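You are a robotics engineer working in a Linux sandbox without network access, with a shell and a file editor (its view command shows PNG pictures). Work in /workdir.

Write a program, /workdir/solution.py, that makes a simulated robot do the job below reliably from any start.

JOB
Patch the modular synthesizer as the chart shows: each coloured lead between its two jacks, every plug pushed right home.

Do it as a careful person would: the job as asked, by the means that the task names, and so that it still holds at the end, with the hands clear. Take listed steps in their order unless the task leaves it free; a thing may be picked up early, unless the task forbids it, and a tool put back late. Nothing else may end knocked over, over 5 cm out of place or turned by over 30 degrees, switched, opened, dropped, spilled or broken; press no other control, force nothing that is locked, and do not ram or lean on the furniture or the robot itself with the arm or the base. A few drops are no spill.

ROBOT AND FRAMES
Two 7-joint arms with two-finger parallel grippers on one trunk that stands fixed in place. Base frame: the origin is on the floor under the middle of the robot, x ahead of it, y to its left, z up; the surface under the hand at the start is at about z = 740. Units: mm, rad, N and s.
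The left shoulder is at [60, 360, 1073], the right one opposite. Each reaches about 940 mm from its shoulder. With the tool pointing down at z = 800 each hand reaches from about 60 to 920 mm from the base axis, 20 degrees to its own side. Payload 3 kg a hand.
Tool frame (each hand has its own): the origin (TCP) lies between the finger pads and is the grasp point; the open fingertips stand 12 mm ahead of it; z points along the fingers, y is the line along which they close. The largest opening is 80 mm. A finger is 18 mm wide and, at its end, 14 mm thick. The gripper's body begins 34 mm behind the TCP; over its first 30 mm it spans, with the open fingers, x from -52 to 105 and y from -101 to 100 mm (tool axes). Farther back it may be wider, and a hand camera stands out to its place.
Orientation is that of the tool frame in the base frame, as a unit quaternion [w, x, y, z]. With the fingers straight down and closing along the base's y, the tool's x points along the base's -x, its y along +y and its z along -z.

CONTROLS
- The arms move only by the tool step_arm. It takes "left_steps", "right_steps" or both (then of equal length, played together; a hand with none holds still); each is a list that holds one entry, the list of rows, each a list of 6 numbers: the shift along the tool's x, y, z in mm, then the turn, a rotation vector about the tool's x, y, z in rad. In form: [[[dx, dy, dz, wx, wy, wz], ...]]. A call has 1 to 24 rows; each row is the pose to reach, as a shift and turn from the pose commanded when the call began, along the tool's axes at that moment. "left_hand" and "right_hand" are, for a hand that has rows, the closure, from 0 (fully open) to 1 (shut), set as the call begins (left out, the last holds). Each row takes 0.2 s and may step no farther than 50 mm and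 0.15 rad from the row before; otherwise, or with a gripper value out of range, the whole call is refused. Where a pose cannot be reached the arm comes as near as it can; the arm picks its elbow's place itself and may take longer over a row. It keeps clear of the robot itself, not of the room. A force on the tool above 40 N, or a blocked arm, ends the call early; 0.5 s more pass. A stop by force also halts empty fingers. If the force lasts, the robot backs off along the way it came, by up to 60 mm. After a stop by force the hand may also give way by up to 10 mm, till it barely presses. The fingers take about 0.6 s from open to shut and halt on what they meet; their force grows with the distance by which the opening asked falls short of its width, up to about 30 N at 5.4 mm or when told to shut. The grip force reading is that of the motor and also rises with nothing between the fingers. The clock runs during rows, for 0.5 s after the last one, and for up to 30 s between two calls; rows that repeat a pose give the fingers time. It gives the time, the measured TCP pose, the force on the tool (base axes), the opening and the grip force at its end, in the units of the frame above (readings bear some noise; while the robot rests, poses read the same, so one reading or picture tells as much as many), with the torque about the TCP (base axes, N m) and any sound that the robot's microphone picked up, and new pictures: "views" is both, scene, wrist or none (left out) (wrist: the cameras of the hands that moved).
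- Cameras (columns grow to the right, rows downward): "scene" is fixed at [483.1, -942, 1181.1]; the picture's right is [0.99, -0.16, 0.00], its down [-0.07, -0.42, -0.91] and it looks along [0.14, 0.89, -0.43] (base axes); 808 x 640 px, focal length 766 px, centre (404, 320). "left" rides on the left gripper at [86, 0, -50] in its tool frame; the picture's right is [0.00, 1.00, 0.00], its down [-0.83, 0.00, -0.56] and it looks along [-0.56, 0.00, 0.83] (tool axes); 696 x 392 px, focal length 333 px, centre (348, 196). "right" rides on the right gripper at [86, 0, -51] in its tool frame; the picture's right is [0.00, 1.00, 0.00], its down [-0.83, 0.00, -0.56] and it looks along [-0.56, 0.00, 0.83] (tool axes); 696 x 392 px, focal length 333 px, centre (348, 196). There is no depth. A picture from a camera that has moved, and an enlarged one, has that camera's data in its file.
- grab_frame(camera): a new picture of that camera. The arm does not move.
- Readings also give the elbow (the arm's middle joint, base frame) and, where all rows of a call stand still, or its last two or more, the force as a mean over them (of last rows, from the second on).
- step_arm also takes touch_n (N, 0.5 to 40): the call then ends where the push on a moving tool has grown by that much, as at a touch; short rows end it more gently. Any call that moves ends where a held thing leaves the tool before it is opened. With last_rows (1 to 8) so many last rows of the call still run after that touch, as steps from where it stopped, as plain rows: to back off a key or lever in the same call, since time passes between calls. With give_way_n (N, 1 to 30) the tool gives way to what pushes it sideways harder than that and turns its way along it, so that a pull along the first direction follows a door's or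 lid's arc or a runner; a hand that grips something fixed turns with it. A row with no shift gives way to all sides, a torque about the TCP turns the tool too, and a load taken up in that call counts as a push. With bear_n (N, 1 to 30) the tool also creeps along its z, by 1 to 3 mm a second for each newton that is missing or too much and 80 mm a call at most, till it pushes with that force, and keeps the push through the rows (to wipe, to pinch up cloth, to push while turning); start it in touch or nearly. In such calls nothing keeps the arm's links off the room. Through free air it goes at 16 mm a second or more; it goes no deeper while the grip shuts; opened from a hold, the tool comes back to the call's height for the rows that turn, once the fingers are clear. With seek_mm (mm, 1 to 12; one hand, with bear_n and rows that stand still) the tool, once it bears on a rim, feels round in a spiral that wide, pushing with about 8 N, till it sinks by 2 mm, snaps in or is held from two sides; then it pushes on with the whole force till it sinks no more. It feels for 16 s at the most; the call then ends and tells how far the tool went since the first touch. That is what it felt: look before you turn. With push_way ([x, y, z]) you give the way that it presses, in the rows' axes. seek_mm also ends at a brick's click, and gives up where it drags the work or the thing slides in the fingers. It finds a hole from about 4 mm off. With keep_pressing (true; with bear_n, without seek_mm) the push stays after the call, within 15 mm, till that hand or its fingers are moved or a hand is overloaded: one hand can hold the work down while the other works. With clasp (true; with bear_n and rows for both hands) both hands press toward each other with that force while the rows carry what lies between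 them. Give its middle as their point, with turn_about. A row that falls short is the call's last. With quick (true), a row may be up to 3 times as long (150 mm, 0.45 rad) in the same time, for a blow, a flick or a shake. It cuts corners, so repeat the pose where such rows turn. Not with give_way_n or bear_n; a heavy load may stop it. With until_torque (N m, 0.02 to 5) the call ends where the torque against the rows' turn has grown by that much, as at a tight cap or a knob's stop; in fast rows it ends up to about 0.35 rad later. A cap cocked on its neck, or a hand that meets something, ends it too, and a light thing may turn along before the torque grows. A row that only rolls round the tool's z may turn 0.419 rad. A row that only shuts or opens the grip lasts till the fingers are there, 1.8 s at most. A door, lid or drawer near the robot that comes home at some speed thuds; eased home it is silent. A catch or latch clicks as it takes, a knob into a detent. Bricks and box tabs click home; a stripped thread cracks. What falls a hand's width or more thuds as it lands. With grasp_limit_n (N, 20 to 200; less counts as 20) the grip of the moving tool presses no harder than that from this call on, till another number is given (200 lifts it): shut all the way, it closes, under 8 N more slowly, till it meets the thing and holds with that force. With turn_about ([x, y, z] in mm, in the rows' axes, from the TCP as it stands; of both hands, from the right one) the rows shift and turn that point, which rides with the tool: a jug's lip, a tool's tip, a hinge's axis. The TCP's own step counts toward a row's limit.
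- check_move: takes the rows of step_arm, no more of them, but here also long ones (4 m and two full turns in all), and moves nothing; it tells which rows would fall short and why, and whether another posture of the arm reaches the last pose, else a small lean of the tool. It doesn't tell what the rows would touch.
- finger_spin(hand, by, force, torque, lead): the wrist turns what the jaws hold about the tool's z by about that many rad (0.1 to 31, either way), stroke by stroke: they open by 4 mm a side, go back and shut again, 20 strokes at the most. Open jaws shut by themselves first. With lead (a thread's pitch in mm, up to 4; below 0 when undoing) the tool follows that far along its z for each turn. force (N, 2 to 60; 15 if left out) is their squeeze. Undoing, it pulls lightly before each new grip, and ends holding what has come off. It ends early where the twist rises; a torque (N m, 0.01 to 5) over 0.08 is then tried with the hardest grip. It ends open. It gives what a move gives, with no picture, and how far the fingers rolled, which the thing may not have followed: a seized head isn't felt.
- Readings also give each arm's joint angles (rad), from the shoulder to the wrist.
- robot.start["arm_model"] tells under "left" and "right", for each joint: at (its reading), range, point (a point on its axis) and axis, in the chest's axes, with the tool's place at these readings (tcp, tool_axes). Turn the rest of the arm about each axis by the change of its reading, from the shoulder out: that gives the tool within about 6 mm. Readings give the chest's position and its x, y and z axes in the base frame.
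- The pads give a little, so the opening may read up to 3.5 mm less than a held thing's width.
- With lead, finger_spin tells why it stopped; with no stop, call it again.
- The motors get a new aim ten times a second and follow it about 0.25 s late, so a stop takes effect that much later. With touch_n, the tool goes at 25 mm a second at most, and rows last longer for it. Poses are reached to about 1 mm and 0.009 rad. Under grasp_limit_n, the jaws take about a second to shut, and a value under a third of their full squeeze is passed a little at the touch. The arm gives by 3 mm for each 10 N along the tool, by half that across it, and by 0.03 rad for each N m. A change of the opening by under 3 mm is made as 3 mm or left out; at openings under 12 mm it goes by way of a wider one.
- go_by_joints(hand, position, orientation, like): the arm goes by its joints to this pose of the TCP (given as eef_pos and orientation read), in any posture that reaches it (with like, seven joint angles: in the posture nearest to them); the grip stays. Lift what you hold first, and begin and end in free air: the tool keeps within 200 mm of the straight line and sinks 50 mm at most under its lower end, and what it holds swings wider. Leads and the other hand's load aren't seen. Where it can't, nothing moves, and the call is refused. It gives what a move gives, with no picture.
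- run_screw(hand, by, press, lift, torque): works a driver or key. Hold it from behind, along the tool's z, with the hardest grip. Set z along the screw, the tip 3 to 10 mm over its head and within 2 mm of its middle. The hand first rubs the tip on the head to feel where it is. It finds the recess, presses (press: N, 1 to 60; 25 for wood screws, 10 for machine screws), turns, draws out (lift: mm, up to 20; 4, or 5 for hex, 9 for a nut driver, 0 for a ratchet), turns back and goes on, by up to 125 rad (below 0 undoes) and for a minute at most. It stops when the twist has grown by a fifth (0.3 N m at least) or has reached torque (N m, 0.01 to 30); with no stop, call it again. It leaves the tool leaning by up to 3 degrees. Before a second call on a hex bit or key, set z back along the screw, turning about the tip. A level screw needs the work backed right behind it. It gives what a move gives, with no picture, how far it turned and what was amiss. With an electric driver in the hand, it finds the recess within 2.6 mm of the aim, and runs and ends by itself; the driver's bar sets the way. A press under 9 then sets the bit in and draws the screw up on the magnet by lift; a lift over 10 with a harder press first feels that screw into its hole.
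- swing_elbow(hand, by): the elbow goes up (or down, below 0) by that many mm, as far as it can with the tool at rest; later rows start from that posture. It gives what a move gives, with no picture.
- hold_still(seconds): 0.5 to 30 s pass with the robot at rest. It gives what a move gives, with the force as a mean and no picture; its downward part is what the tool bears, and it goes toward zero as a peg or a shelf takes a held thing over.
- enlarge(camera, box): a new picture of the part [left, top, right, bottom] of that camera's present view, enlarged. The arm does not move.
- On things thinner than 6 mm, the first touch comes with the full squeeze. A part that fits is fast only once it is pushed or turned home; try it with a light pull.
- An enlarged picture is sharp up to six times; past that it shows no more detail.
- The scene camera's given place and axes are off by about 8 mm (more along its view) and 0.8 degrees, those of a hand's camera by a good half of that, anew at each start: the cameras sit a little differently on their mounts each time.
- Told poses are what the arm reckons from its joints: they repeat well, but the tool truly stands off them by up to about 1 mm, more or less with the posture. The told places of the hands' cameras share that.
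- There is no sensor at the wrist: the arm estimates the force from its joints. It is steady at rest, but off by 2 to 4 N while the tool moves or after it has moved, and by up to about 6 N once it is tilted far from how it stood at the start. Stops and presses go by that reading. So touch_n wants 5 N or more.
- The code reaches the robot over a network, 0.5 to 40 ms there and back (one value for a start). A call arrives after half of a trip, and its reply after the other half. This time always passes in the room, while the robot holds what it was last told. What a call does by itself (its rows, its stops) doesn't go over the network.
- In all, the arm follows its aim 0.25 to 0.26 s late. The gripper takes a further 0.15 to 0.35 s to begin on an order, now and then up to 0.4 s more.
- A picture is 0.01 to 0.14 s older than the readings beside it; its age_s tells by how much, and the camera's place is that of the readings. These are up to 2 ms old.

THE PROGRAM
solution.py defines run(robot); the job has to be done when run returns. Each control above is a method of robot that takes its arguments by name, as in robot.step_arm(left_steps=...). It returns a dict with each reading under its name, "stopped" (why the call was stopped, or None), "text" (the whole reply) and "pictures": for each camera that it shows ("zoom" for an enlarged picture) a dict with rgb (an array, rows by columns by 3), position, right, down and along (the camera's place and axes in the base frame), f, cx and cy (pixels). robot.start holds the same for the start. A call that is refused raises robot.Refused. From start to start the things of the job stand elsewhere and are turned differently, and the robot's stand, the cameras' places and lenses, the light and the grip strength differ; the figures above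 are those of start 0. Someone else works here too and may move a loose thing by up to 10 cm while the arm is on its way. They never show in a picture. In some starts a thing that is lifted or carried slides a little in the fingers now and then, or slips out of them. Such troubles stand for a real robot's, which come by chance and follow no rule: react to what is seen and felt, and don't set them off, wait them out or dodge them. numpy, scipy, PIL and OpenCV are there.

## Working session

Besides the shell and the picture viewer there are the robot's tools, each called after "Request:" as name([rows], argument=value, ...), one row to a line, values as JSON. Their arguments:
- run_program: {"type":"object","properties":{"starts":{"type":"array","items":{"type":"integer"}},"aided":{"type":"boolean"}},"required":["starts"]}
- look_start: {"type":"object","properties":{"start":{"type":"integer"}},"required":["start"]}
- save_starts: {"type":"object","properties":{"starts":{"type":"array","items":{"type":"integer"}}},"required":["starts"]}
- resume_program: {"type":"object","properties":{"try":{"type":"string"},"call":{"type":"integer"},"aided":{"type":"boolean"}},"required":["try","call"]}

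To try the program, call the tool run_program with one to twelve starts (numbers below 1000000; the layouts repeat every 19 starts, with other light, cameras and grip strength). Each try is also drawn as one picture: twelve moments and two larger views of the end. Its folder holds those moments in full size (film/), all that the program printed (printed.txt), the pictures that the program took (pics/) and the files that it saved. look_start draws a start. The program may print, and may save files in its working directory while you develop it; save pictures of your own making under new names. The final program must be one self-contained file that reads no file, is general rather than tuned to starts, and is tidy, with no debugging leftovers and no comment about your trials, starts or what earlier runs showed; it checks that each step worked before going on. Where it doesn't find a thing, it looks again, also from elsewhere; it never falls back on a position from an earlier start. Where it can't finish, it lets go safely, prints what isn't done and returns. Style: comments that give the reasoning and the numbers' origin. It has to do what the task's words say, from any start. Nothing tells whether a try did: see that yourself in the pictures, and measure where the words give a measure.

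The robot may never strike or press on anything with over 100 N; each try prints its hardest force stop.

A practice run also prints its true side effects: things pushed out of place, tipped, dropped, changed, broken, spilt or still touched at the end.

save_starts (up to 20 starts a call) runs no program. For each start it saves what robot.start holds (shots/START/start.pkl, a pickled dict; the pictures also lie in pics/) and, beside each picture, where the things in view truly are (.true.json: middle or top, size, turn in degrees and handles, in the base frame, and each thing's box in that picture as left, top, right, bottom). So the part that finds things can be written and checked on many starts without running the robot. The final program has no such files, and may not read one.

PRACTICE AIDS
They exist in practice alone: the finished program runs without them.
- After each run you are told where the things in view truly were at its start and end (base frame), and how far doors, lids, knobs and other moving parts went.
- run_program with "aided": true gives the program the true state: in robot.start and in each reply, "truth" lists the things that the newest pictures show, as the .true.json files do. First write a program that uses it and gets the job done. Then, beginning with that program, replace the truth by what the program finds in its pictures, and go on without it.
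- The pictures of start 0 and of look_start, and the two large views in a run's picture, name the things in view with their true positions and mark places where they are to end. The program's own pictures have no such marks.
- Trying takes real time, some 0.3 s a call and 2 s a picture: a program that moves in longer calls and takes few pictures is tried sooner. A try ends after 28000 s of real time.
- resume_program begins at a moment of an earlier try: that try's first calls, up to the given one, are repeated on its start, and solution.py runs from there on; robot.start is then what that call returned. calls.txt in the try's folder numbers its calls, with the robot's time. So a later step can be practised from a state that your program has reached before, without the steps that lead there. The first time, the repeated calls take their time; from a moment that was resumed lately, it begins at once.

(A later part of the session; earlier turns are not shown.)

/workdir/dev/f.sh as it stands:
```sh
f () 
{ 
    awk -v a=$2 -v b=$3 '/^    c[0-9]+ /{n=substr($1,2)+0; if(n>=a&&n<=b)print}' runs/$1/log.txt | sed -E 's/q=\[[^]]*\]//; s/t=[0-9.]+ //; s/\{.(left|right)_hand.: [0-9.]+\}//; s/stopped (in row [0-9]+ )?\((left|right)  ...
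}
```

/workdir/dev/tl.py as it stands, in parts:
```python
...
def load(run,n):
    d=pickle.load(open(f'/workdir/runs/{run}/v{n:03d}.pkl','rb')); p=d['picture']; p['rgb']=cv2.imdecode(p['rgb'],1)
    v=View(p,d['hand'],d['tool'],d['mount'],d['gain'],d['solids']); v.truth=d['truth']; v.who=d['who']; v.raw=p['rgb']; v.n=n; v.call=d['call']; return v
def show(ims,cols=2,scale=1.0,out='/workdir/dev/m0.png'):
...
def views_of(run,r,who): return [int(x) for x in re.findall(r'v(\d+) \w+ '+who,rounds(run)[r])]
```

```bash
cd /workdir; . dev/f.sh; f 024_start38 228 345 | cut -c1-130; ls runs/024_start38/s0[23]*.jpg
```

```text
 c228 pick R p=[ 537.9 -101.9 752.4] F=[ 0.5 -1.4 1.1] op=10.3 ey=-290 
 c229 drag_out R p=[ 537.5 -103.1 806.9] F=[ 1.5 -0.2 1.4] op=10.1 ey=-303 
 c230 put_down R p=[472.8 -96.6 806.8] F=[ 0.7 -0.3 0.7] op=10.3 ey=-340 
 c231 put_down R p=[408.5 -91. 806. ] F=[ 4.2 -0.1 1.1] op=10.3 ey=-374 
 c232 put_down R p=[411.1 -91.8 785.3] F=[ 6.3 -1.8 3.2] op=10.3 ey=-370 {'touch_n': 6} TOUCH
 c233 put_down R p=[413.3 -92.3 786.4] F=[ 3.2 -1.5 2. ] op=19.8 ey=-371 
 c234 put_down R p=[355.8 -90.6 784.8] F=[12. -0.4 4.6] op=19.8 ey=-355 
 c235 put_down R p=[354.9 -91.9 956. ] F=[ 9.5 -1.1 -7.2] op=20.7 ey=-472 
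 c236 look_from L p=[ 494.8 340.7 1100.3] F=[-0.9 2.1 0.7] op=0.0 ey=342 {'left_hand': 1.0, 'right_hand': 1.0} ['heard: 
 c236 look_from R p=[ 455.6 -174.2 1005.4] F=[-0.6 0.3 1.1] op=0.0 ey=-416 {'left_hand': 1.0, 'right_hand': 1.0} ['heard
 c237 look_from L p=[ 560.2 259.5 1049.6] F=[-1.2 1.1 1. ] op=0.0 ey=367 {'left_hand': 1.0, 'right_hand': 1.0} 
 c237 look_from R p=[ 560.1 -259.5 1049.6] F=[-0.3 -0.1 0. ] op=0.0 ey=-197 {'left_hand': 1.0, 'right_hand': 1.0} 
 c240 unwind R p=[ 429.8 -470.4 1149.5] F=[-1.6 0.3 0.9] op=0.0 ey=-312 {'hand': 'right'} 
 c241 pick L p=[372.5 33.8 943.1] F=[ 0.8 0.2 -0.2] op=0.0 ey=300 
 c242 aim L p=[359. 2.6 821.7] F=[ 0.2 -0.4 1.7] op=20.0 ey=287 
 c244 aim L p=[388. 66.3 823.1] F=[-1. -1.5 -0.6] op=20.0 ey=312 
 c246 straddle L p=[373.7 34.1 797.1] F=[0.6 0.7 1.5] op=20.0 ey=289 
 c247 straddle L p=[374.7 33.2 767.5] F=[0.3 0.2 1.7] op=20.0 ey=275 
 c248 touch_down L p=[374.2 34.3 756.4] F=[ 1.1 -0.8 3.2] op=20.0 ey=270 {'touch_n': 6} 
 c249 touch_down L p=[374.4 34.4 756.2] F=[ 1.2 -0.5 3.4] op=20.0 ey=270 {'touch_n': 6} TOUCH
 c250 aim L p=[362.6 1.1 821.9] F=[-0.5 -0.5 -1.6] op=20.0 ey=282 
 c252 aim L p=[385.1 66.4 823.2] F=[ 0.2 -3. 0.1] op=20.0 ey=307 
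 c254 straddle L p=[348.6 48. 796.4] F=[1.6 0. 0.5] op=20.0 ey=289 
 c255 straddle L p=[347.6 48.4 767.8] F=[ 1.1 -0.1 0.7] op=20.0 ey=275 
 c256 touch_down L p=[348.3 48.6 754.6] F=[ 1.1 -1.3 0.7] op=20.0 ey=270 {'touch_n': 6} 
 c257 touch_down L p=[348.5 48.6 752.4] F=[ 0.6 -1.2 0.7] op=20.0 ey=268 {'touch_n': 6} TOUCH
 c258 straddle L p=[347.3 47.6 753.5] F=[ 1.5 -0.6 0. ] op=20.0 ey=268 
 c259 straddle L p=[375.9 36.7 752.9] F=[-0.6 -0.7 -0.5] op=20.0 ey=270 
 c260 pick L p=[376.7 36.3 753.8] F=[ 0.1 -1.5 -0.3] op=9.9 ey=271 
 c261 hand_over L p=[391.1 35.7 883.4] F=[ 0.1 0.6 -2.8] op=9.9 ey=306 
 c263 unwind L p=[381.5 39.6 887.9] F=[ 0.5 0.2 -0.7] op=9.9 ey=303 {'hand': 'left'} 
 c264 unwind L p=[381.2 29.8 906.1] F=[-0.7 0.3 -0.8] op=9.9 ey=306 {'hand': 'left'} 
 c265 unwind L p=[396.8 17.7 936.2] F=[-1.1 0.3 0.3] op=9.9 ey=311 {'hand': 'left'} 
 c266 hand_over R p=[ 298.9 -87.1 1012.8] F=[-2. 1.9 -0.8] op=32.0 ey=-283 
 c268 hand_over R p=[ 500.5 -79.5 1013.5] F=[-2. 0.1 0.4] op=32.0 ey=-317 
 c270 hand_over R p=[398.8 -26.4 998.4] F=[-2.9 -0.1 0.2] op=32.0 ey=-271 
 c271 hand_over R p=[399.9 -10.3 961.4] F=[-2.5 0.3 1.7] op=32.0 ey=-288 
 c272 hand_over R p=[398.7 -9.2 954. ] F=[-0.9 -0.1 2.3] op=31.9 ey=-292 {'touch_n': 8} 
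 c273 hand_over R p=[398. -9.1 953.2] F=[-2.9 0.3 1.7] op=9.9 ey=-292 
 c274 hand_over L p=[397. 17.9 936.3] F=[-1.3 0. 0.6] op=29.6 ey=311 
 c275 hand_over L p=[393.7 126.5 962.1] F=[-1.4 -1.8 0.7] op=29.8 ey=355 
 c276 unwind L p=[ 430. 420.2 1150.5] F=[-0.3 -2. -1.4] op=29.8 ey=307 {'hand': 'left'} 
 c277 insert R p=[515.5 -2.6 902.3] F=[-0.5 -0.3 1.3] op=10.3 ey=-301 
 c279 insert R p=[513.6 -1.6 848.1] F=[-1. -0.1 1.9] op=10.3 ey=-284 
 c281 insert R p=[516.7 -1.5 834.8] F=[-0.9 0. 2.7] op=10.3 ey=-275 
 c282 insert R p=[517. -0.2 822.9] F=[-0.6 -2.8 1.2] op=10.3 ey=-270 {'bear_n': 12, 'seek_mm': 4} ['the right tool went 
 c284 press R p=[517.1 -0.2 822.8] F=[-2.6 -4.1 8.7] op=10.3 ey=-270 
 c285 press R p=[517.1 -0.1 822.7] F=[-4. -5.2 13.2] op=10.3 ey=-270 
 c286 press R p=[517. -0.1 822.7] F=[-2.5 -5.4 15.1] op=10.3 ey=-270 
 c287 press R p=[517.2 -0.3 821.9] F=[-3. -4.2 18. ] op=10.3 ey=-270 
 c288 press R p=[517.2 -0.3 821.9] F=[-3.3 -3.9 19.2] op=10.3 ey=-270 
 c289 press R p=[517.2 -0.8 818.8] F=[-1.2 -3.2 17.8] op=10.3 ey=-266 ['heard: snap'] 
 c290 press R p=[516.9 -0.7 818. ] F=[-1.7 -2.6 19.3] op=10.3 ey=-266 
 c291 relax R p=[517. -0.8 818.2] F=[-2. -4.1 5. ] op=10.3 ey=-266 
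 c292 insert R p=[517. -0.7 818.2] F=[ 0. -0.2 1.6] op=19.2 ey=-266 
 c293 rise R p=[517.7 0.2 861.5] F=[-0.7 0.4 -2.4] op=19.2 ey=-274 
 c294 rise R p=[516.7 -0.6 988.9] F=[-1. -0.9 0.5] op=19.2 ey=-295 
 c296 look_from L p=[ 559.8 260.1 1049.5] F=[0. 2.2 0.2] op=0.0 ey=367 {'left_hand': 1.0, 'right_hand': 1.0} 
 c296 look_from R p=[ 560.1 -260.2 1049.6] F=[-1.8 1.7 0.6] op=0.0 ey=-352 {'left_hand': 1.0, 'right_hand': 1.0} 
 c299 unwind R p=[ 430.1 -470. 1150.3] F=[-0.6 -0.8 3. ] op=0.0 ey=-312 {'hand': 'right'} 
 c300 pick L p=[443.8 296.7 943. ] F=[ 1.2 -0.1 -0.2] op=0.0 ey=320 
 c301 aim L p=[424.8 267.8 822.7] F=[0.1 0.5 0.5] op=20.0 ey=353 
 c303 aim L p=[462.1 325.9 822.2] F=[-0.1 -2.4 -0.4] op=20.0 ey=379 
 c305 straddle L p=[444.2 298.2 797.9] F=[ 1.5 -0.2 0.9] op=20.0 ey=377 
 c306 straddle L p=[443.9 297.4 767.6] F=[0.4 0.1 1.3] op=20.0 ey=377 
 c307 touch_down L p=[443.9 298.2 755.3] F=[0.7 0.2 1.2] op=20.0 ey=375 {'touch_n': 6} 
 c308 touch_down L p=[443.7 298. 752.6] F=[ 0.9 -0.8 1.4] op=20.0 ey=374 {'touch_n': 6} TOUCH
 c309 pick L p=[444.7 298.1 752.3] F=[ 0.3 -1.2 0.9] op=10.1 ey=374 
 c310 lift L p=[ 443.1 297.6 1085.7] F=[ 0.4 0.3 -2.5] op=10.0 ey=290 
 c311 lift L p=[ 355.1 298.5 1085.1] F=[ 1.2 -0.9 0. ] op=10.0 ey=281 
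 c312 unwind L p=[ 389.9 5.4 1089.3] F=[0.7 1.2 0.8] op=10.1 ey=360 {'hand': 'left'} 
 c313 hand_over R p=[ 289.7 -96. 1165.7] F=[-2.6 0.6 0.2] op=32.0 ey=-232 
 c315 hand_over R p=[ 490.5 -95.1 1166.1] F=[-2. 0.4 2.6] op=32.0 ey=-236 
 c317 hand_over R p=[ 389.5 -36. 1146.1] F=[-2.3 1.1 -0.3] op=32.0 ey=-215 
 c318 hand_over R p=[ 389.7 -20.5 1110.4] F=[-2.3 0.7 1. ] op=32.0 ey=-211 
 c319 hand_over R p=[ 389.7 -19. 1102.5] F=[-0.6 -0.1 1. ] op=32.0 ey=-210 {'touch_n': 8} 
 c320 hand_over R p=[ 389.8 -19. 1102.4] F=[-0.1 -0.1 1. ] op=10.3 ey=-210 
 c321 hand_over L p=[ 389.9 5.5 1089.1] F=[-0.8 1. 0.8] op=30.2 ey=360 
 c322 hand_over L p=[ 389.6 113.7 1115. ] F=[-1.3 -0.9 1.1] op=30.2 ey=390 
 c323 unwind L p=[ 429.9 420.6 1150. ] F=[-0.2 -1.5 0.6] op=30.2 ey=313 {'hand': 'left'} 
 c324 trail R p=[ 334.8 -42.8 1093.8] F=[-0.5 -0.2 0.9] op=10.3 ey=-226 
 c325 trail R p=[ 278.1 -65.6 1085.4] F=[-0.2 -1.3 2.7] op=10.3 ey=-306 
 c326 trail R p=[ 289. -70.2 1025.5] F=[-0.3 -1.5 1.8] op=10.3 ey=-296 
 c327 trail R p=[ 384.6 -123.6 916.2] F=[-0.2 -0.1 2. ] op=10.3 ey=-258 
 c328 insert R p=[ 454.9 -160.1 904.2] F=[ 0.1 -0.3 1.4] op=10.3 ey=-284 
 c330 insert R p=[ 454.1 -161.3 849. ] F=[-1. -0.8 0.5] op=10.3 ey=-235 
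 c332 insert R p=[ 455.3 -159.8 835.9] F=[-0.2 -0.8 1.8] op=10.3 ey=-222 
 c333 insert R p=[ 455.7 -160.1 819.8] F=[ 1. -0.5 1.5] op=10.3 ey=-212 {'bear_n': 12, 'seek_mm': 4} ['the right tool we
 c335 press R p=[ 455.8 -160. 819.7] F=[-1.8 -1.6 11.1] op=10.3 ey=-211 
 c336 press R p=[ 455.6 -159.9 818.9] F=[-0.1 -2.4 12.5] op=10.3 ey=-211 
 c337 press R p=[ 455.7 -159.9 818.4] F=[-0.6 -0.1 16.1] op=10.3 ey=-211 
 c338 press R p=[ 455.8 -159.8 818.4] F=[-1.2 -0.4 19.2] op=10.3 ey=-211 
 c339 press R p=[ 455.8 -159.7 818.3] F=[ 0.3 -1.2 25. ] op=10.3 ey=-210 
 c340 relax R p=[ 456. -159.6 818.3] F=[0. 0.1 1.2] op=10.3 ey=-210 
 c341 insert R p=[ 456. -159.6 818.3] F=[0.2 0.1 0.8] op=19.2 ey=-210 
 c342 rise R p=[ 455.6 -160.1 863.2] F=[-0.2 0.8 1.5] op=19.2 ey=-250 
 c343 rise R p=[ 456.4 -159.1 987.8] F=[-0.2 0.5 1. ] op=19.2 ey=-251 
 c345 look_from L p=[ 495.7 339.8 1099.7] F=[-1.9 0.5 0.3] op=0.0 ey=344 {'left_hand': 1.0, 'right_hand': 1.0} 
 c345 look_from R p=[ 508. -210.3 1018.5] F=[ 0.2 -0.3 0.3] op=0.0 ey=-265 {'left_hand': 1.0, 'right_hand': 1.0} 
runs/024_start38/s0212_insert.jpg
runs/024_start38/s0295_insert.jpg
runs/024_start38/s0344_insert.jpg
runs/024_start38/s0361_trouble.jpg
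runs/024_start38/s0381_trouble.jpg
```

```bash
cd /workdir; grep -E "^    c(22[0-9]|23[0-7]) " runs/024_start38/log.txt | cut -c1-230; grep -n "ROUND\|aimed" runs/024_start38/log.txt | head -12; cd dev; cat > t22.py <<'E'
from tl import *
R='024_start38'
ims=[load(R,k) for k in views_of(R,4,'survey')[:2]+views_of(R,4,'aim')[:2]+views_of(R,5,'survey')[:2]]
show(ims,2,1.0)
E
python3 t22.py
```

```text
    c221 t=366.2 aim R p=[537.7 -67.2 822.6] F=[ 0.7 -0.3  1.7] op=74.5 q=[ 0.2  0.5  0.3  2.2 -0.3  0.5  0.7] ey=-291 {'right_hand': 0.06}  
    c223 t=368.3 straddle R p=[ 537.7 -102.3  798.2] F=[0.4 0.4 1.3] op=74.5 q=[ 0.1  0.5  0.3  2.2 -0.3  0.5  0.6] ey=-302 {'right_hand': 0.06}  
    c224 t=369.6 straddle R p=[ 537.9 -102.6  767.2] F=[ 0.2 -1.5  2.8] op=74.5 q=[ 0.2  0.6  0.3  2.2 -0.4  0.4  0.6] ey=-295   
    c225 t=371.4 touch_down R p=[ 537.4 -102.7  755.2] F=[ 0.9 -1.4  1.2] op=74.5 q=[ 0.2  0.6  0.3  2.2 -0.4  0.4  0.6] ey=-292 {'touch_n': 6}  
    c226 t=373.5 touch_down R p=[ 537.9 -101.8  752.3] F=[-0.5 -1.2  5.9] op=74.4 q=[ 0.2  0.6  0.2  2.2 -0.4  0.4  0.7] ey=-290 {'touch_n': 6}  
    c227 t=374.4 relax R p=[ 537.9 -101.9  752.4] F=[ 0.6 -1.3  1.5] op=74.5 q=[ 0.2  0.6  0.2  2.2 -0.4  0.4  0.7] ey=-290   
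    c228 t=376.2 pick R p=[ 537.9 -101.9  752.4] F=[ 0.5 -1.4  1.1] op=10.3 q=[ 0.2  0.6  0.2  2.2 -0.4  0.4  0.7] ey=-290 {'right_hand': 1.0}  
    c229 t=378.1 drag_out R p=[ 537.5 -103.1  806.9] F=[ 1.5 -0.2  1.4] op=10.1 q=[ 0.1  0.5  0.3  2.2 -0.3  0.5  0.6] ey=-303   
    c230 t=381.9 put_down R p=[472.8 -96.6 806.8] F=[ 0.7 -0.3  0.7] op=10.3 q=[-0.1  0.5  0.6  2.4 -0.6  0.5 -0.6] ey=-340   
    c231 t=385.4 put_down R p=[408.5 -91.  806. ] F=[ 4.2 -0.1  1.1] op=10.3 q=[-0.4  0.5  0.9  2.5 -0.9  0.5 -1.9] ey=-374   
    c232 t=387.5 put_down R p=[411.1 -91.8 785.3] F=[ 6.3 -1.8  3.2] op=10.3 q=[-0.3  0.5  0.8  2.5 -1.   0.4 -1.8] ey=-370 {'touch_n': 6}  stopped in row 8 (right hand): the force on the tool changed by as much as was asked; the 
    c233 t=394.0 put_down R p=[413.3 -92.3 786.4] F=[ 3.2 -1.5  2. ] op=19.8 q=[-0.3  0.5  0.8  2.5 -1.   0.4 -1.8] ey=-371 {'right_hand': 0.62}  
    c234 t=395.8 put_down R p=[355.8 -90.6 784.8] F=[12.  -0.4  4.6] op=19.8 q=[-0.3  0.5  0.8  2.6 -1.   0.4 -1.7] ey=-355 {'right_hand': 0.25}  
    c235 t=397.8 put_down R p=[354.9 -91.9 956. ] F=[ 9.5 -1.1 -7.2] op=20.7 q=[-1.3  0.5  2.   2.7 -0.7  0.9 -1.9] ey=-472   
    c236 t=401.4 look_from L p=[ 494.8  340.7 1100.3] F=[-0.9  2.1  0.7] op=0.0 q=[-0.4 -0.1  0.4  2.1  0.1  1.6 -0. ] ey=342 {'left_hand': 1.0, 'right_hand': 1.0} ['heard: thud'] 
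    c236 t=401.4 look_from R p=[ 455.6 -174.2 1005.4] F=[-0.6  0.3  1.1] op=0.0 q=[-1.5  0.3  1.9  2.3 -0.1  1.2 -1. ] ey=-416 {'left_hand': 1.0, 'right_hand': 1.0} ['heard: thud'] 
    c237 t=404.9 look_from L p=[ 560.2  259.5 1049.6] F=[-1.2  1.1  1. ] op=0.0 q=[-0.3  0.3  0.5  1.7 -0.   1.7  0.2] ey=367 {'left_hand': 1.0, 'right_hand': 1.0}  
    c237 t=404.9 look_from R p=[ 560.1 -259.5 1049.6] F=[-0.3 -0.1  0. ] op=0.0 q=[-2.  -0.7  1.9  1.7  0.5  1.9 -0.2] ey=-197 {'left_hand': 1.0, 'right_hand': 1.0}  
42:ROUND green anchor None jack 1 ('right', array([ 524.7, -172.9,  746. ]), 171, 0, True) pinned True
49:    aimed (array([ 524.2, -172.5,  746.6]), array([-56.2,   9.5,   0.6]), 0.97, False)
125:ROUND green anchor 1 jack 6 ('right', array([433. ,  95.2, 746. ]), -135, 0, True) pinned False
132:    aimed (array([432. ,  96.2, 746.4]), array([-46.8, -30.9, -10.4]), 0.87, False)
177:ROUND purple anchor None jack 11 ('left', array([493.7, 126.2, 746. ]), 171, 0, True) pinned True
184:    aimed (array([496.5, 127.8, 744.7]), array([-55.3,  13.7,   3.1]), 0.87, False)
250:ROUND purple anchor 11 jack None ('right', array([ 539.1, -102.2,  746.8]), 114, 68, True) pinned False
257:    aimed (array([ 543.9, -113.8,  746.9]), array([ 27. , -50.1,  -3.5]), 1.0, False)
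278:ROUND purple anchor 11 jack 8 ('left', array([373.5,  34.2, 746. ]), 155, 0, True) pinned False
285:    aimed (array([374.4,  33.7, 746.7]), array([-54. ,  17.8,  -3.5]), 0.66, False)
294:    aimed (array([376.5,  36. , 745.6]), array([-52.2,  22.5,  -4.3]), 0.74, False)
344:ROUND blue anchor None jack 15 ('left', array([443.9, 296.9, 746. ]), 147, 0, True) pinned False
```

View /workdir/dev/m0.png

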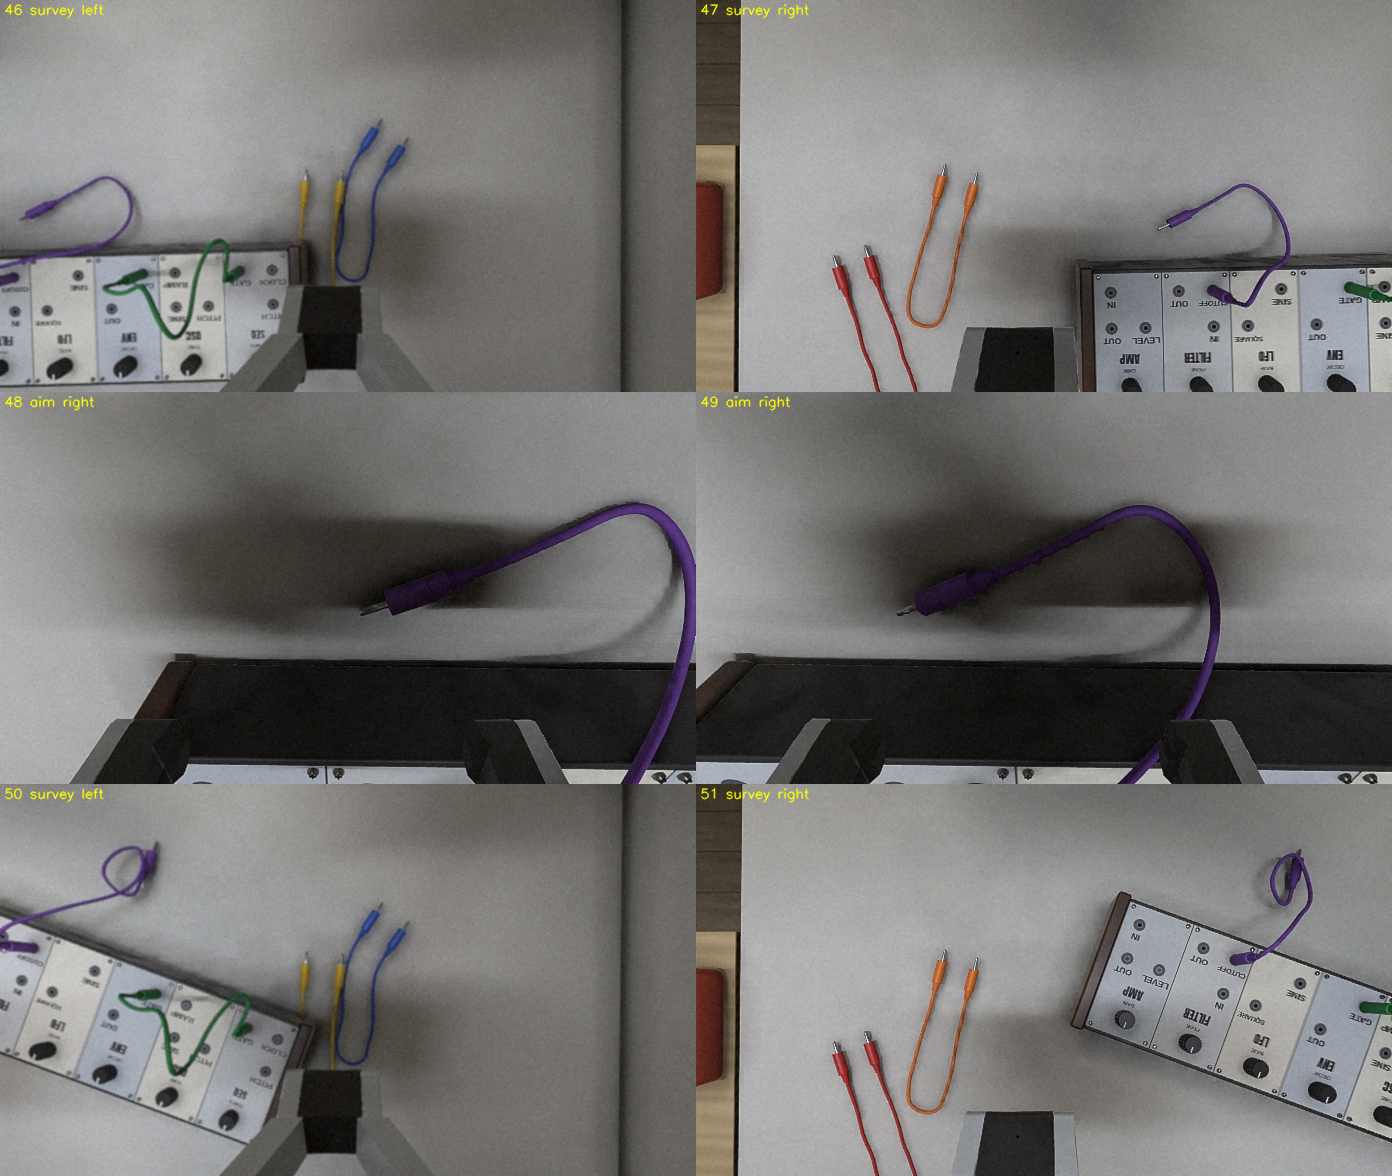

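```bash
cd /workdir/dev; cat > t22.py <<'E'
from tl import *
R='024_start38'
ims=[load(R,k) for k in views_of(R,7,'survey')[1:2]+views_of(R,7,'aim')[:1]]
R='024_start11'
ims+=[load(R,k) for k in views_of(R,1,'survey')[1:2]+views_of(R,1,'aim')[:1]+views_of(R,2,'survey')[1:2]+views_of(R,16,'survey')[1:2]+views_of(R,22,'survey')[1:2]+views_of(R,24,'survey')[1:2]]
show(ims,2,1.0)
E
python3 t22.py; . ./f.sh; cd ..; f 024_start11 34 62; f 024_start11 680 706
```

```text
 c34 straddle R p=[ 554.9 -271.6 797.7] F=[ 0. -0.3 0.7] op=19.9 ey=-387 
 c35 straddle R p=[ 554. -272. 767.4] F=[ 1.3 0.4 -0.2] op=19.9 ey=-385 
 c36 touch_down R p=[ 554.4 -270.9 754.9] F=[1.5 0. 0.4] op=19.9 ey=-384 {'touch_n': 6} 
 c37 touch_down R p=[ 555.1 -271.3 752.5] F=[1.9 0.3 0.4] op=19.9 ey=-384 {'touch_n': 6} TOUCH
 c38 pick R p=[ 555.1 -271.3 752.5] F=[1.8 0.1 0.4] op=10.3 ey=-384 
 c39 hold_case L p=[724.2 7.6 958. ] F=[ 1.3 -0.7 1.8] op=14.1 ey=270 
 c40 hold_case L p=[750.8 -7.7 817.4] F=[2.1 0.1 0.8] op=14.1 ey=241 
 c41 touch_down L p=[751.1 -6.3 806.4] F=[ 0.8 -0.8 0.1] op=14.1 ey=240 {'touch_n': 6} 
 c42 touch_down L p=[750.5 -6.4 803.3] F=[ 1.3 -0.4 0.4] op=14.1 ey=242 {'touch_n': 6} 
 c43 press L p=[750.2 -7. 802.9] F=[-1.4 1. 5.3] op=13.7 ey=242 
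 c44 press L p=[750.1 -7.4 802.9] F=[0. 0.4 9.1] op=14.1 ey=241 
 c45 press L p=[750.1 -7.4 802.9] F=[-2.1 0. 12.3] op=14.1 ey=241 
 c46 press L p=[750.1 -7.4 802.9] F=[-0.1 0.8 15. ] op=14.1 ey=241 
 c47 draw_out R p=[ 555.6 -271.8 767. ] F=[ 7.5 0.3 -1.3] op=10.3 ey=-385 
 c48 draw_out R p=[ 497.1 -325.9 766.6] F=[ 2.1 -0.6 0.8] op=0.0 ey=-400 the held thing left the tool; the commanded pos
 c50 relax L p=[749.6 -10.7 812. ] F=[ 1.5 -1.5 0.1] op=14.1 ey=240 
 c51 withdraw L p=[749.5 -10.7 811.9] F=[ 1.6 -1.5 0.1] op=19.9 ey=240 
 c52 withdraw L p=[747.4 -8.8 853.5] F=[ 1.3 -0.6 0.7] op=19.9 ey=245 
 c53 withdraw L p=[ 712.5 9.5 1003.6] F=[ 1.9 -2.1 -0.3] op=19.9 ey=273 
 c54 unwind L p=[ 429.7 371.7 1150.4] F=[ 1.2 -1. 0.6] op=19.9 ey=312 {'hand': 'left'} 
 c55 withdraw R p=[ 497.5 -326.3 816. ] F=[1.7 0.1 1.2] op=0.0 ey=-394 
 c56 withdraw R p=[ 496.6 -325.5 1000.3] F=[ 1.8 -0.6 -1.5] op=0.0 ey=-313 
 c57 unwind R p=[ 430.1 -469.7 1150.3] F=[ 1.4 0. -0.7] op=0.0 ey=-310 {'hand': 'right'} 
 c58 look_from L p=[ 632.9 261.3 1049.9] F=[ 0. -3.2 0. ] op=0.0 ey=365 {'left_hand': 1.0, 'right_hand': 1.0} 
 c58 look_from R p=[ 632. -261. 1047.9] F=[-0.3 0.3 1. ] op=0.0 ey=-371 {'left_hand': 1.0, 'right_hand': 1.0} 
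 c61 unwind R p=[ 429.4 -469.8 1149.8] F=[ 1.9 -1.1 -2.1] op=0.0 ey=-311 {'hand': 'right'} 
 c62 pick L p=[564.8 340.1 943.6] F=[1.8 0.4 1.3] op=0.0 ey=363 
 c680 aim R p=[ 564.5 -331.9 823.1] F=[ 1.5 0.2 -0.4] op=19.9 ey=-400 
 c682 aim R p=[ 530.6 -271.4 822.4] F=[ 4. -0.4 1. ] op=19.9 ey=-375 
 c684 straddle R p=[ 521.1 -315.6 796.5] F=[3.3 0.4 1.6] op=19.9 ey=-392 
 c685 straddle R p=[ 520.8 -315.7 767.3] F=[ 2.1 -0.9 0.9] op=19.9 ey=-393 
 c686 touch_down R p=[ 521.1 -315.6 756.4] F=[ 2.4 -0.6 0.7] op=19.9 ey=-392 {'touch_n': 6} 
 c687 touch_down R p=[ 521. -315.7 752.4] F=[ 2. -1. 0.9] op=19.9 ey=-393 {'touch_n': 6} TOUCH
 c688 straddle R p=[ 520.6 -316.7 753.6] F=[ 2.9 -0.5 0.5] op=19.9 ey=-394 
 c689 straddle R p=[ 547. -300.9 753.2] F=[ 1.6 -0.5 0.3] op=19.9 ey=-389 
 c690 pick R p=[ 547.5 -300.2 753.7] F=[ 1.8 -1. 0.7] op=10.3 ey=-389 
 c691 hold_case L p=[721.9 7.4 958.9] F=[ 0.1 -0.8 0.3] op=14.1 ey=271 
 c692 hold_case L p=[749.7 -6. 817.4] F=[1. 1. 2.5] op=14.1 ey=242 
 c693 touch_down L p=[749. -6.3 807.1] F=[ 1.4 -0.5 2.2] op=14.1 ey=244 {'touch_n': 6} 
 c694 touch_down L p=[747.9 -6.6 803. ] F=[ 1.7 -1.8 2. ] op=14.1 ey=244 {'touch_n': 6} 
 c695 press L p=[747.9 -6.9 803. ] F=[-1.6 -0.3 8.8] op=14.1 ey=243 
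 c696 press L p=[747.9 -7. 802.9] F=[-3.1 0.4 12.3] op=14.2 ey=243 
 c697 press L p=[748. -7.5 803.1] F=[-0.8 0.8 14.2] op=13.9 ey=243 
 c698 press L p=[747.9 -8. 803.1] F=[-1.9 1.5 16.4] op=13.9 ey=243 
 c699 press L p=[747.5 -8.3 803.2] F=[-0.6 -0.5 18.6] op=13.9 ey=243 
 c700 draw_out R p=[ 548.5 -301.2 766.5] F=[ 5.3 2.5 -1. ] op=10.3 ey=-390 
 c701 draw_out R p=[ 500.4 -346.4 766.7] F=[2.2 0.4 2.2] op=0.0 ey=-404 the held thing left the tool; the commanded pose
 c703 relax L p=[748.9 -8.8 813.5] F=[ 0.6 -0.9 0.1] op=14.1 ey=242 
 c704 withdraw L p=[748.9 -8.8 813.5] F=[ 0.5 -1. 0.1] op=19.9 ey=242 
 c705 withdraw L p=[747.7 -8.8 852.6] F=[1.1 1. 0.5] op=19.9 ey=246 
 c706 withdraw L p=[ 710.8 11.5 1005. ] F=[ 2.1 -0.2 2.4] op=19.9 ey=275 
```

View /workdir/dev/m0.png

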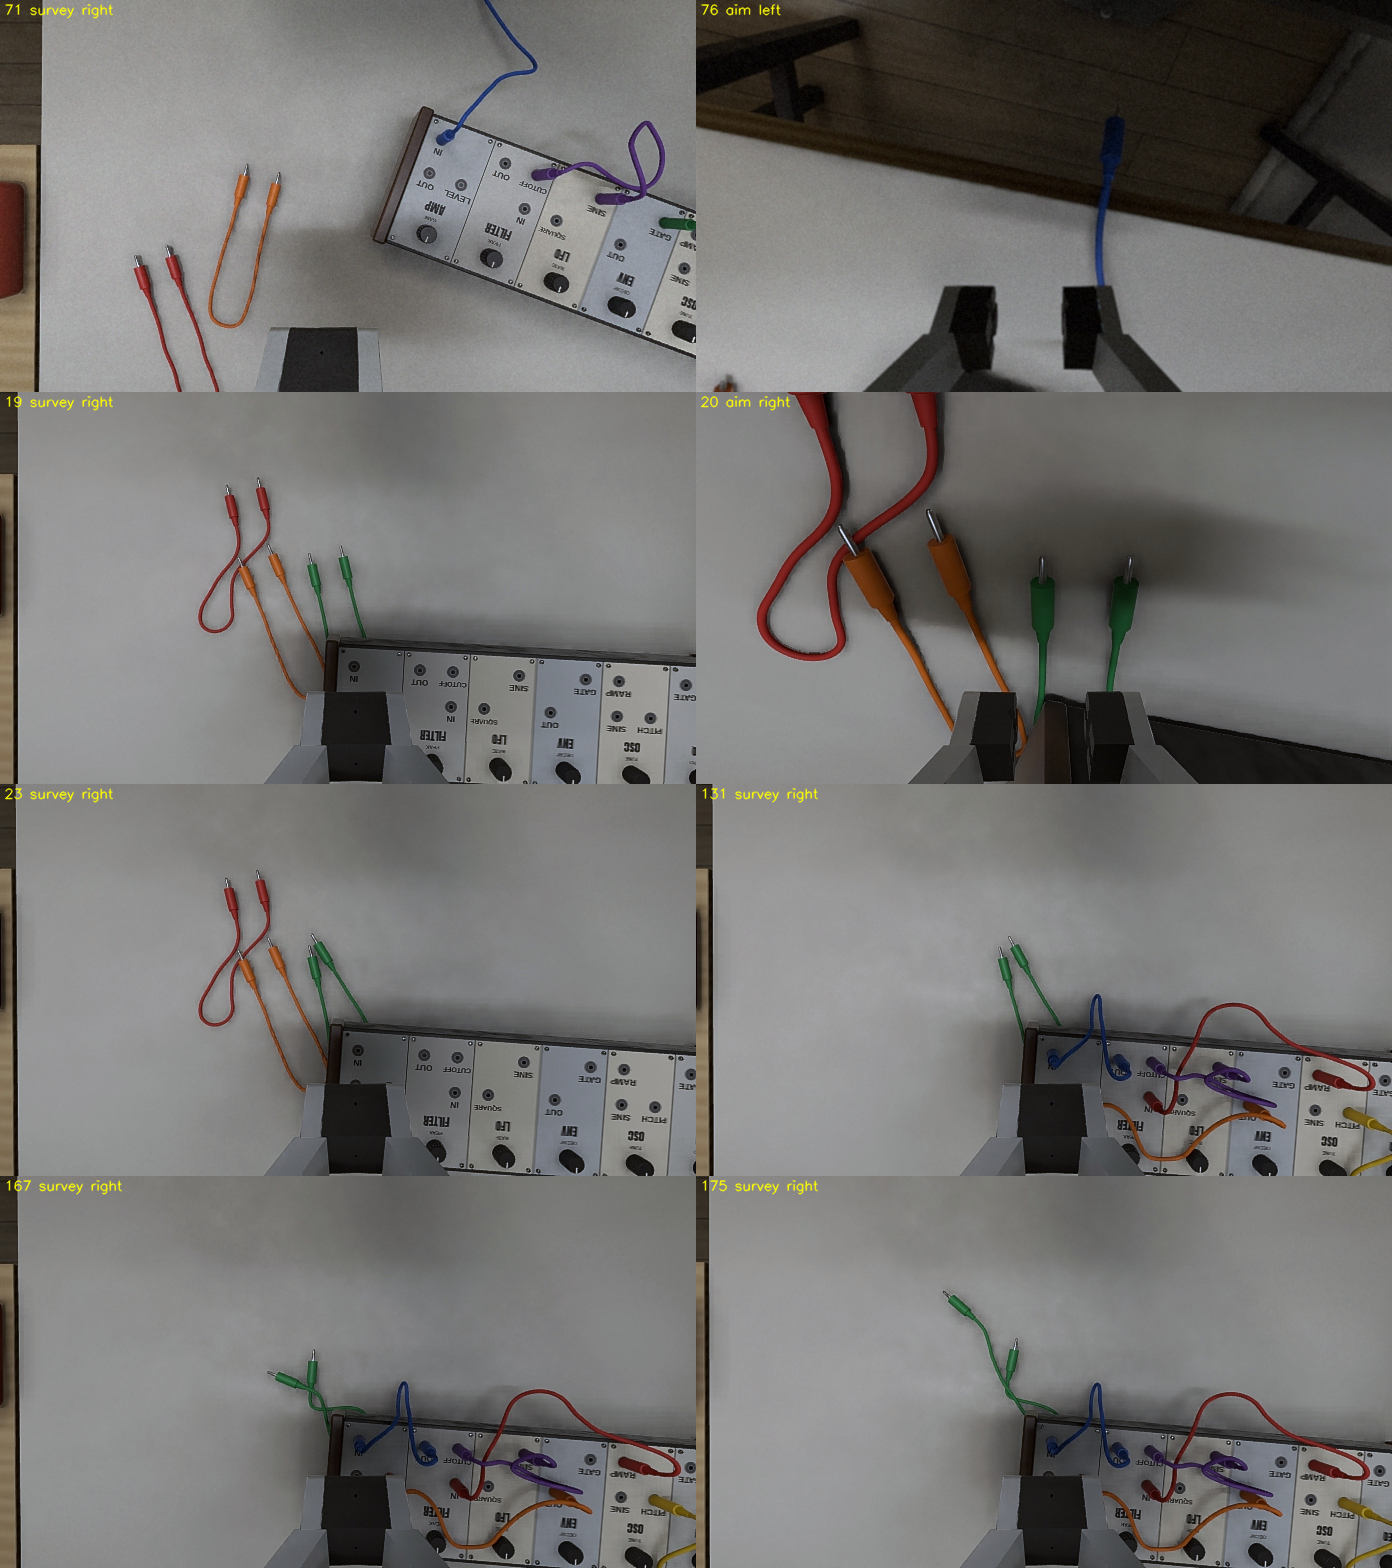

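```bash
cd /workdir; for s in 11 38 48 28 18 15 36 16 26 21 4 31; do echo $s $(grep PANEL runs/024_start$s/log.txt | cut -c1-50) $(grep -c draw_out runs/024_start$s/log.txt); done; grep -h "draw_out" runs/024_start{38,28,18,15,36,26,21,31}/log.txt | sed -E 's/q=\[[^]]*\]//; s/t=[0-9.]+ //; s/ +/ /g' | cut -c1-110; python3 - <<'E'
import json,glob
for f in glob.glob('/workdir/shots/11/pics/*right*.true.json'):
    for t in json.load(open(f))['things'] if isinstance(json.load(open(f)),dict) else json.load(open(f)): 
        if 'green' in str(t) or 'synth' in str(t) or 'case' in str(t): print(str(t)[:400])
E
ls shots/11/pics
```

```text
11 PANEL [682. -71.3 792.5] -3.012193685852115 {'lef 19
38 PANEL [606.5 -2. 792.5] 1.1137058596144165 {'lef 10
48 PANEL [736.6 -1.6 792.3] -3.8739406346467065 {'le 3
28 PANEL [656.6 52.2 792.3] -3.3568138506655236 {'le 6
18 PANEL [594.9 -19.4 793.6] -0.06845165997334889 {'l 8
15 PANEL [659.2 41.5 792.9] 1.9162240544805276 {'lef 12
36 PANEL [688.1 -68.9 791.5] 12.752809607989436 {'lef 8
16 PANEL [614.1 -49.8 792. ] -11.865520952829952 {'le 6
26 PANEL [622.9 34.1 793. ] 0.2810810781876688 {'lef 6
21 PANEL [680.9 -6.1 792.9] -1.2903707314331179 {'le 6
4 PANEL [683.9 0.5 792.5] -2.398727856905714 {'lef 0
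31 PANEL [673.8 -64.2 791.9] 0.14553005509058947 {'le 9
 c49 draw_out R p=[ 524.3 -172. 767. ] F=[-0.1 -1.5 1.2] op=10.1 ey=-347 
 c50 draw_out R p=[ 266.4 -129.1 765.2] F=[0.8 0.2 0.7] op=10.1 ey=-269 
 c51 draw_out R p=[ 395.9 -128.6 1036.4] F=[1. 0.7 0.5] op=10.1 ey=-318 stopped in row 13 (left hand): the for
 c59 draw_out R p=[ 419.7 -129.6 1085.6] F=[1.7 0. 0.3] op=10.1 ey=-319 
 c170 draw_out L p=[497.2 127.9 765.9] F=[ 5.3 -2.2 -2.7] op=10.1 ey=314 
 c171 draw_out L p=[281. 180. 766.6] F=[ 2.5 -1. 0.4] op=10.1 ey=277 
 c172 draw_out L p=[ 419.7 180.1 1085.7] F=[ 0.3 -0.3 -1. ] op=10.0 ey=340 
 c748 draw_out L p=[506. 255.7 766.6] F=[ 0.1 -1.1 -1.3] op=10.1 ey=368 
 c749 draw_out L p=[268.5 158.8 767.1] F=[13. 1.4 0. ] op=10.1 ey=268 
 c750 draw_out L p=[ 418.2 156.4 1084.7] F=[-0.6 -0.5 -1.1] op=10.3 ey=335 
 c49 draw_out L p=[541.6 257.9 766.2] F=[ 1.6 -0.9 -0.1] op=10.1 ey=381 
 c50 draw_out L p=[292.5 182.5 766.7] F=[ 1.6 -1.1 0.3] op=10.1 ey=285 
 c51 draw_out L p=[ 420.6 183.3 1085.6] F=[ 1.9 0.6 -0.3] op=10.1 ey=318 
 c163 draw_out R p=[ 490.2 -145.9 766.2] F=[ 3.3 1.7 -0.9] op=10.1 ey=-303 
 c164 draw_out R p=[ 268.5 -152.2 766.1] F=[ 0.9 0.3 -1.3] op=10.1 ey=-259 
 c165 draw_out R p=[ 420.3 -154.8 1085.4] F=[-0.7 -0.3 -1. ] op=10.1 ey=-350 
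 c48 draw_out R p=[ 443.3 -159.8 767.6] F=[ 1.1 2.1 -0.4] op=10.1 ey=-346 
 c49 draw_out R p=[ 392.1 -415. 767.3] F=[ 0.5 2.4 -0.3] op=10.1 ey=-439 
 c50 draw_out R p=[ 418.5 -414.9 1087.5] F=[0.4 1.8 0.6] op=10.1 ey=-213 
 c513 draw_out L p=[504.2 173.8 767.4] F=[ 2.3 -0.7 -2.7] op=10.1 ey=337 
 c514 draw_out L p=[401.9 356.1 767.7] F=[0.5 0.5 1.5] op=0.0 ey=398 stopped in row 14 (left hand): the held t
 c546 draw_out L p=[400.9 276. 767.5] F=[ 0.7 -0.7 -1.1] op=10.5 ey=357 
 c547 draw_out L p=[327.5 461.9 768. ] F=[ 1. -0.6 0.8] op=10.5 ey=435 
 c548 draw_out L p=[ 420.4 449.9 1086.3] F=[ 0.3 -0.7 -1.5] op=10.5 ey=246 
 c47 draw_out R p=[473.9 -75.9 767.5] F=[ 1.8 0.6 -0.6] op=10.1 ey=-286 
 c48 draw_out R p=[ 262.1 -134.9 766.8] F=[ 2.2 -1.2 0.5] op=10.1 ey=-262 
 c49 draw_out R p=[ 418.1 -135.6 1086.6] F=[ 1.1 -0.2 0.8] op=10.1 ey=-326 
 c162 draw_out L p=[478.4 224.8 766.9] F=[-0.5 -0.5 -0.5] op=10.1 ey=355 
 c163 draw_out L p=[338.9 420.3 765.7] F=[-0.1 -1.6 0.4] op=10.1 ey=413 
 c164 draw_out L p=[ 419.5 421.2 1086.4] F=[-1.2 -0.3 -0.2] op=10.1 ey=235 
 c383 draw_out L p=[511.6 353.8 767.2] F=[ 0. 0.1 -0.5] op=10.1 ey=378 
 c384 draw_out L p=[357.9 511.9 766.6] F=[ 0.3 -0.5 0.3] op=10.1 ey=447 
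 c385 draw_out L p=[ 418.6 449.6 1086.1] F=[-0.1 -0.1 -1.2] op=10.1 ey=272 
 c523 draw_out R p=[ 546.7 -284.1 766.8] F=[ 1.2 0.3 -0.2] op=10.1 ey=-382 
 c524 draw_out R p=[ 336.4 -436.8 767.4] F=[ 1.8 0.1 -0.6] op=10.1 ey=-418 
 c525 draw_out R p=[ 419.8 -437.2 1085.4] F=[ 2. -0.1 0.2] op=10.1 ey=-254 
 c49 draw_out L p=[540.2 127.8 752.2] F=[ 0.5 -0.4 0.7] op=10.1 ey=291 stopped in row 2 (right hand): the forc
 c58 draw_out L p=[541.8 129.7 764.5] F=[ 5. -0.7 -2.5] op=10.1 ey=295 
 c59 draw_out L p=[463.8 121.8 766.6] F=[-0.2 -1.2 0.7] op=10.1 ey=285 stopped in row 8 (right hand): the forc
 c68 draw_out L p=[281.8 107.4 765.4] F=[ 1.5 -0.8 -0.2] op=10.1 ey=248 
 c69 draw_out L p=[ 419.2 105.9 1085.3] F=[ 1.8 -0.2 -0.4] op=10.1 ey=354 
 c189 draw_out R p=[ 527.8 -297.5 765.2] F=[ 1.7 1.6 -0.4] op=10.1 ey=-382 
 c190 draw_out R p=[ 290.9 -187.4 765.2] F=[ 2.2 -0.6 -1. ] op=10.1 ey=-275 
 c191 draw_out R p=[ 419.1 -189.1 1085.3] F=[ 1.8 0. -1.4] op=10.1 ey=-347 
 c49 draw_out R p=[ 477. -140.5 767. ] F=[ 3.5 0. -3. ] op=10.1 ey=-314 
 c50 draw_out R p=[ 383.6 -384.5 767.5] F=[-1. 0. 0.1] op=10.1 ey=-404 
 c51 draw_out R p=[ 421. -383.8 1085.8] F=[-0.4 -1.3 -0.5] op=10.1 ey=-253 
 c189 draw_out L p=[545.9 293.6 767.2] F=[ 5. -2.3 0.1] op=10.1 ey=383 
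 c190 draw_out L p=[371.2 488.4 768.2] F=[ 0.7 -0.1 -1.9] op=10.1 ey=450 
 c191 draw_out L p=[ 421.1 449.1 1085.2] F=[-0.8 0.4 -1. ] op=10.1 ey=245 
 c49 draw_out R p=[ 477.9 -172.7 766.3] F=[-1.3 1.4 -1.9] op=10.4 ey=-331 
 c50 draw_out R p=[ 350.7 -400.2 768.2] F=[ 0.2 3.1 -1.4] op=10.4 ey=-409 
 c51 draw_out R p=[ 419.9 -399.1 1085.8] F=[-0.9 1.1 -2.1] op=10.4 ey=-256 
 c165 draw_out L p=[536.9 149.6 767.1] F=[ 1.4 -2.4 -2.2] op=10.4 ey=314 
 c166 draw_out L p=[344.6 325.9 767.4] F=[-1.1 -1.3 -2.3] op=10.4 ey=353 
 c167 draw_out L p=[ 419.7 327.5 1085.1] F=[-0.7 -2.1 -1.1] op=10.1 ey=294 
 c48 draw_out R p=[ 566.6 -183.2 765.4] F=[-0.6 -0.4 -1.1] op=9.9 ey=-355 
 c49 draw_out R p=[ 307.8 -157.8 765.9] F=[-0.5 -2.6 -0.6] op=9.9 ey=-292 
 c50 draw_out R p=[ 418.4 -159.3 1085.2] F=[-0.4 0.6 -1.7] op=9.9 ey=-311 
 c163 draw_out L p=[531.3 121.8 765.3] F=[ 1.2 -1.9 -1.6] op=10.1 ey=294 
 c164 draw_out L p=[275.7 173.8 765.7] F=[ 0.5 -0.2 0.2] op=10.1 ey=266 
 c165 draw_out L p=[ 419.7 174.9 1084.7] F=[-0.3 -0.5 -1.2] op=10.1 ey=351 
 c377 draw_out R p=[ 618.5 -369.9 765.5] F=[ 0.9 1.8 -3.3] op=10.1 ey=-414 
 c378 draw_out R p=[ 399.6 -512.4 765.2] F=[-1.1 -0.1 -1.2] op=10.1 ey=-460 
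 c379 draw_out R p=[ 420. -449.9 1085.1] F=[-3.1 -0.1 -1. ] op=10.1 ey=-254 
{'name': 'green patch lead', 'centre': [665.0, -265.0, 743.0], 'corners': [[588.0, -263.0, 745.0], [596.0, -300.0, 745.0], [726.0, -264.0, 742.0], [721.0, -237.0, 742.0]], 'top_z': 745.0, 'box': [326, 145, 379, 203]}
{'name': 'green plug', 'centre': [565.0, -269.0, 746.0], 'size': [11.0, 11.0, 50.0], 'yaw': 103.0, 'tilt': 90, 'foot_top_z': [740.0, 751.0], 'box': [349, 99, 366, 146]}
{'name': 'green plug', 'centre': [574.0, -306.0, 746.0], 'size': [11.0, 11.0, 50.0], 'yaw': 103.0, 'tilt': 90, 'foot_top_z': [740.0, 751.0], 'box': [313, 108, 330, 154]}
000_left.json
000_left.png
000_left.true.json
000_right.json
000_right.png
000_right.true.json
000_scene.json
000_scene.png
000_scene.true.json
```

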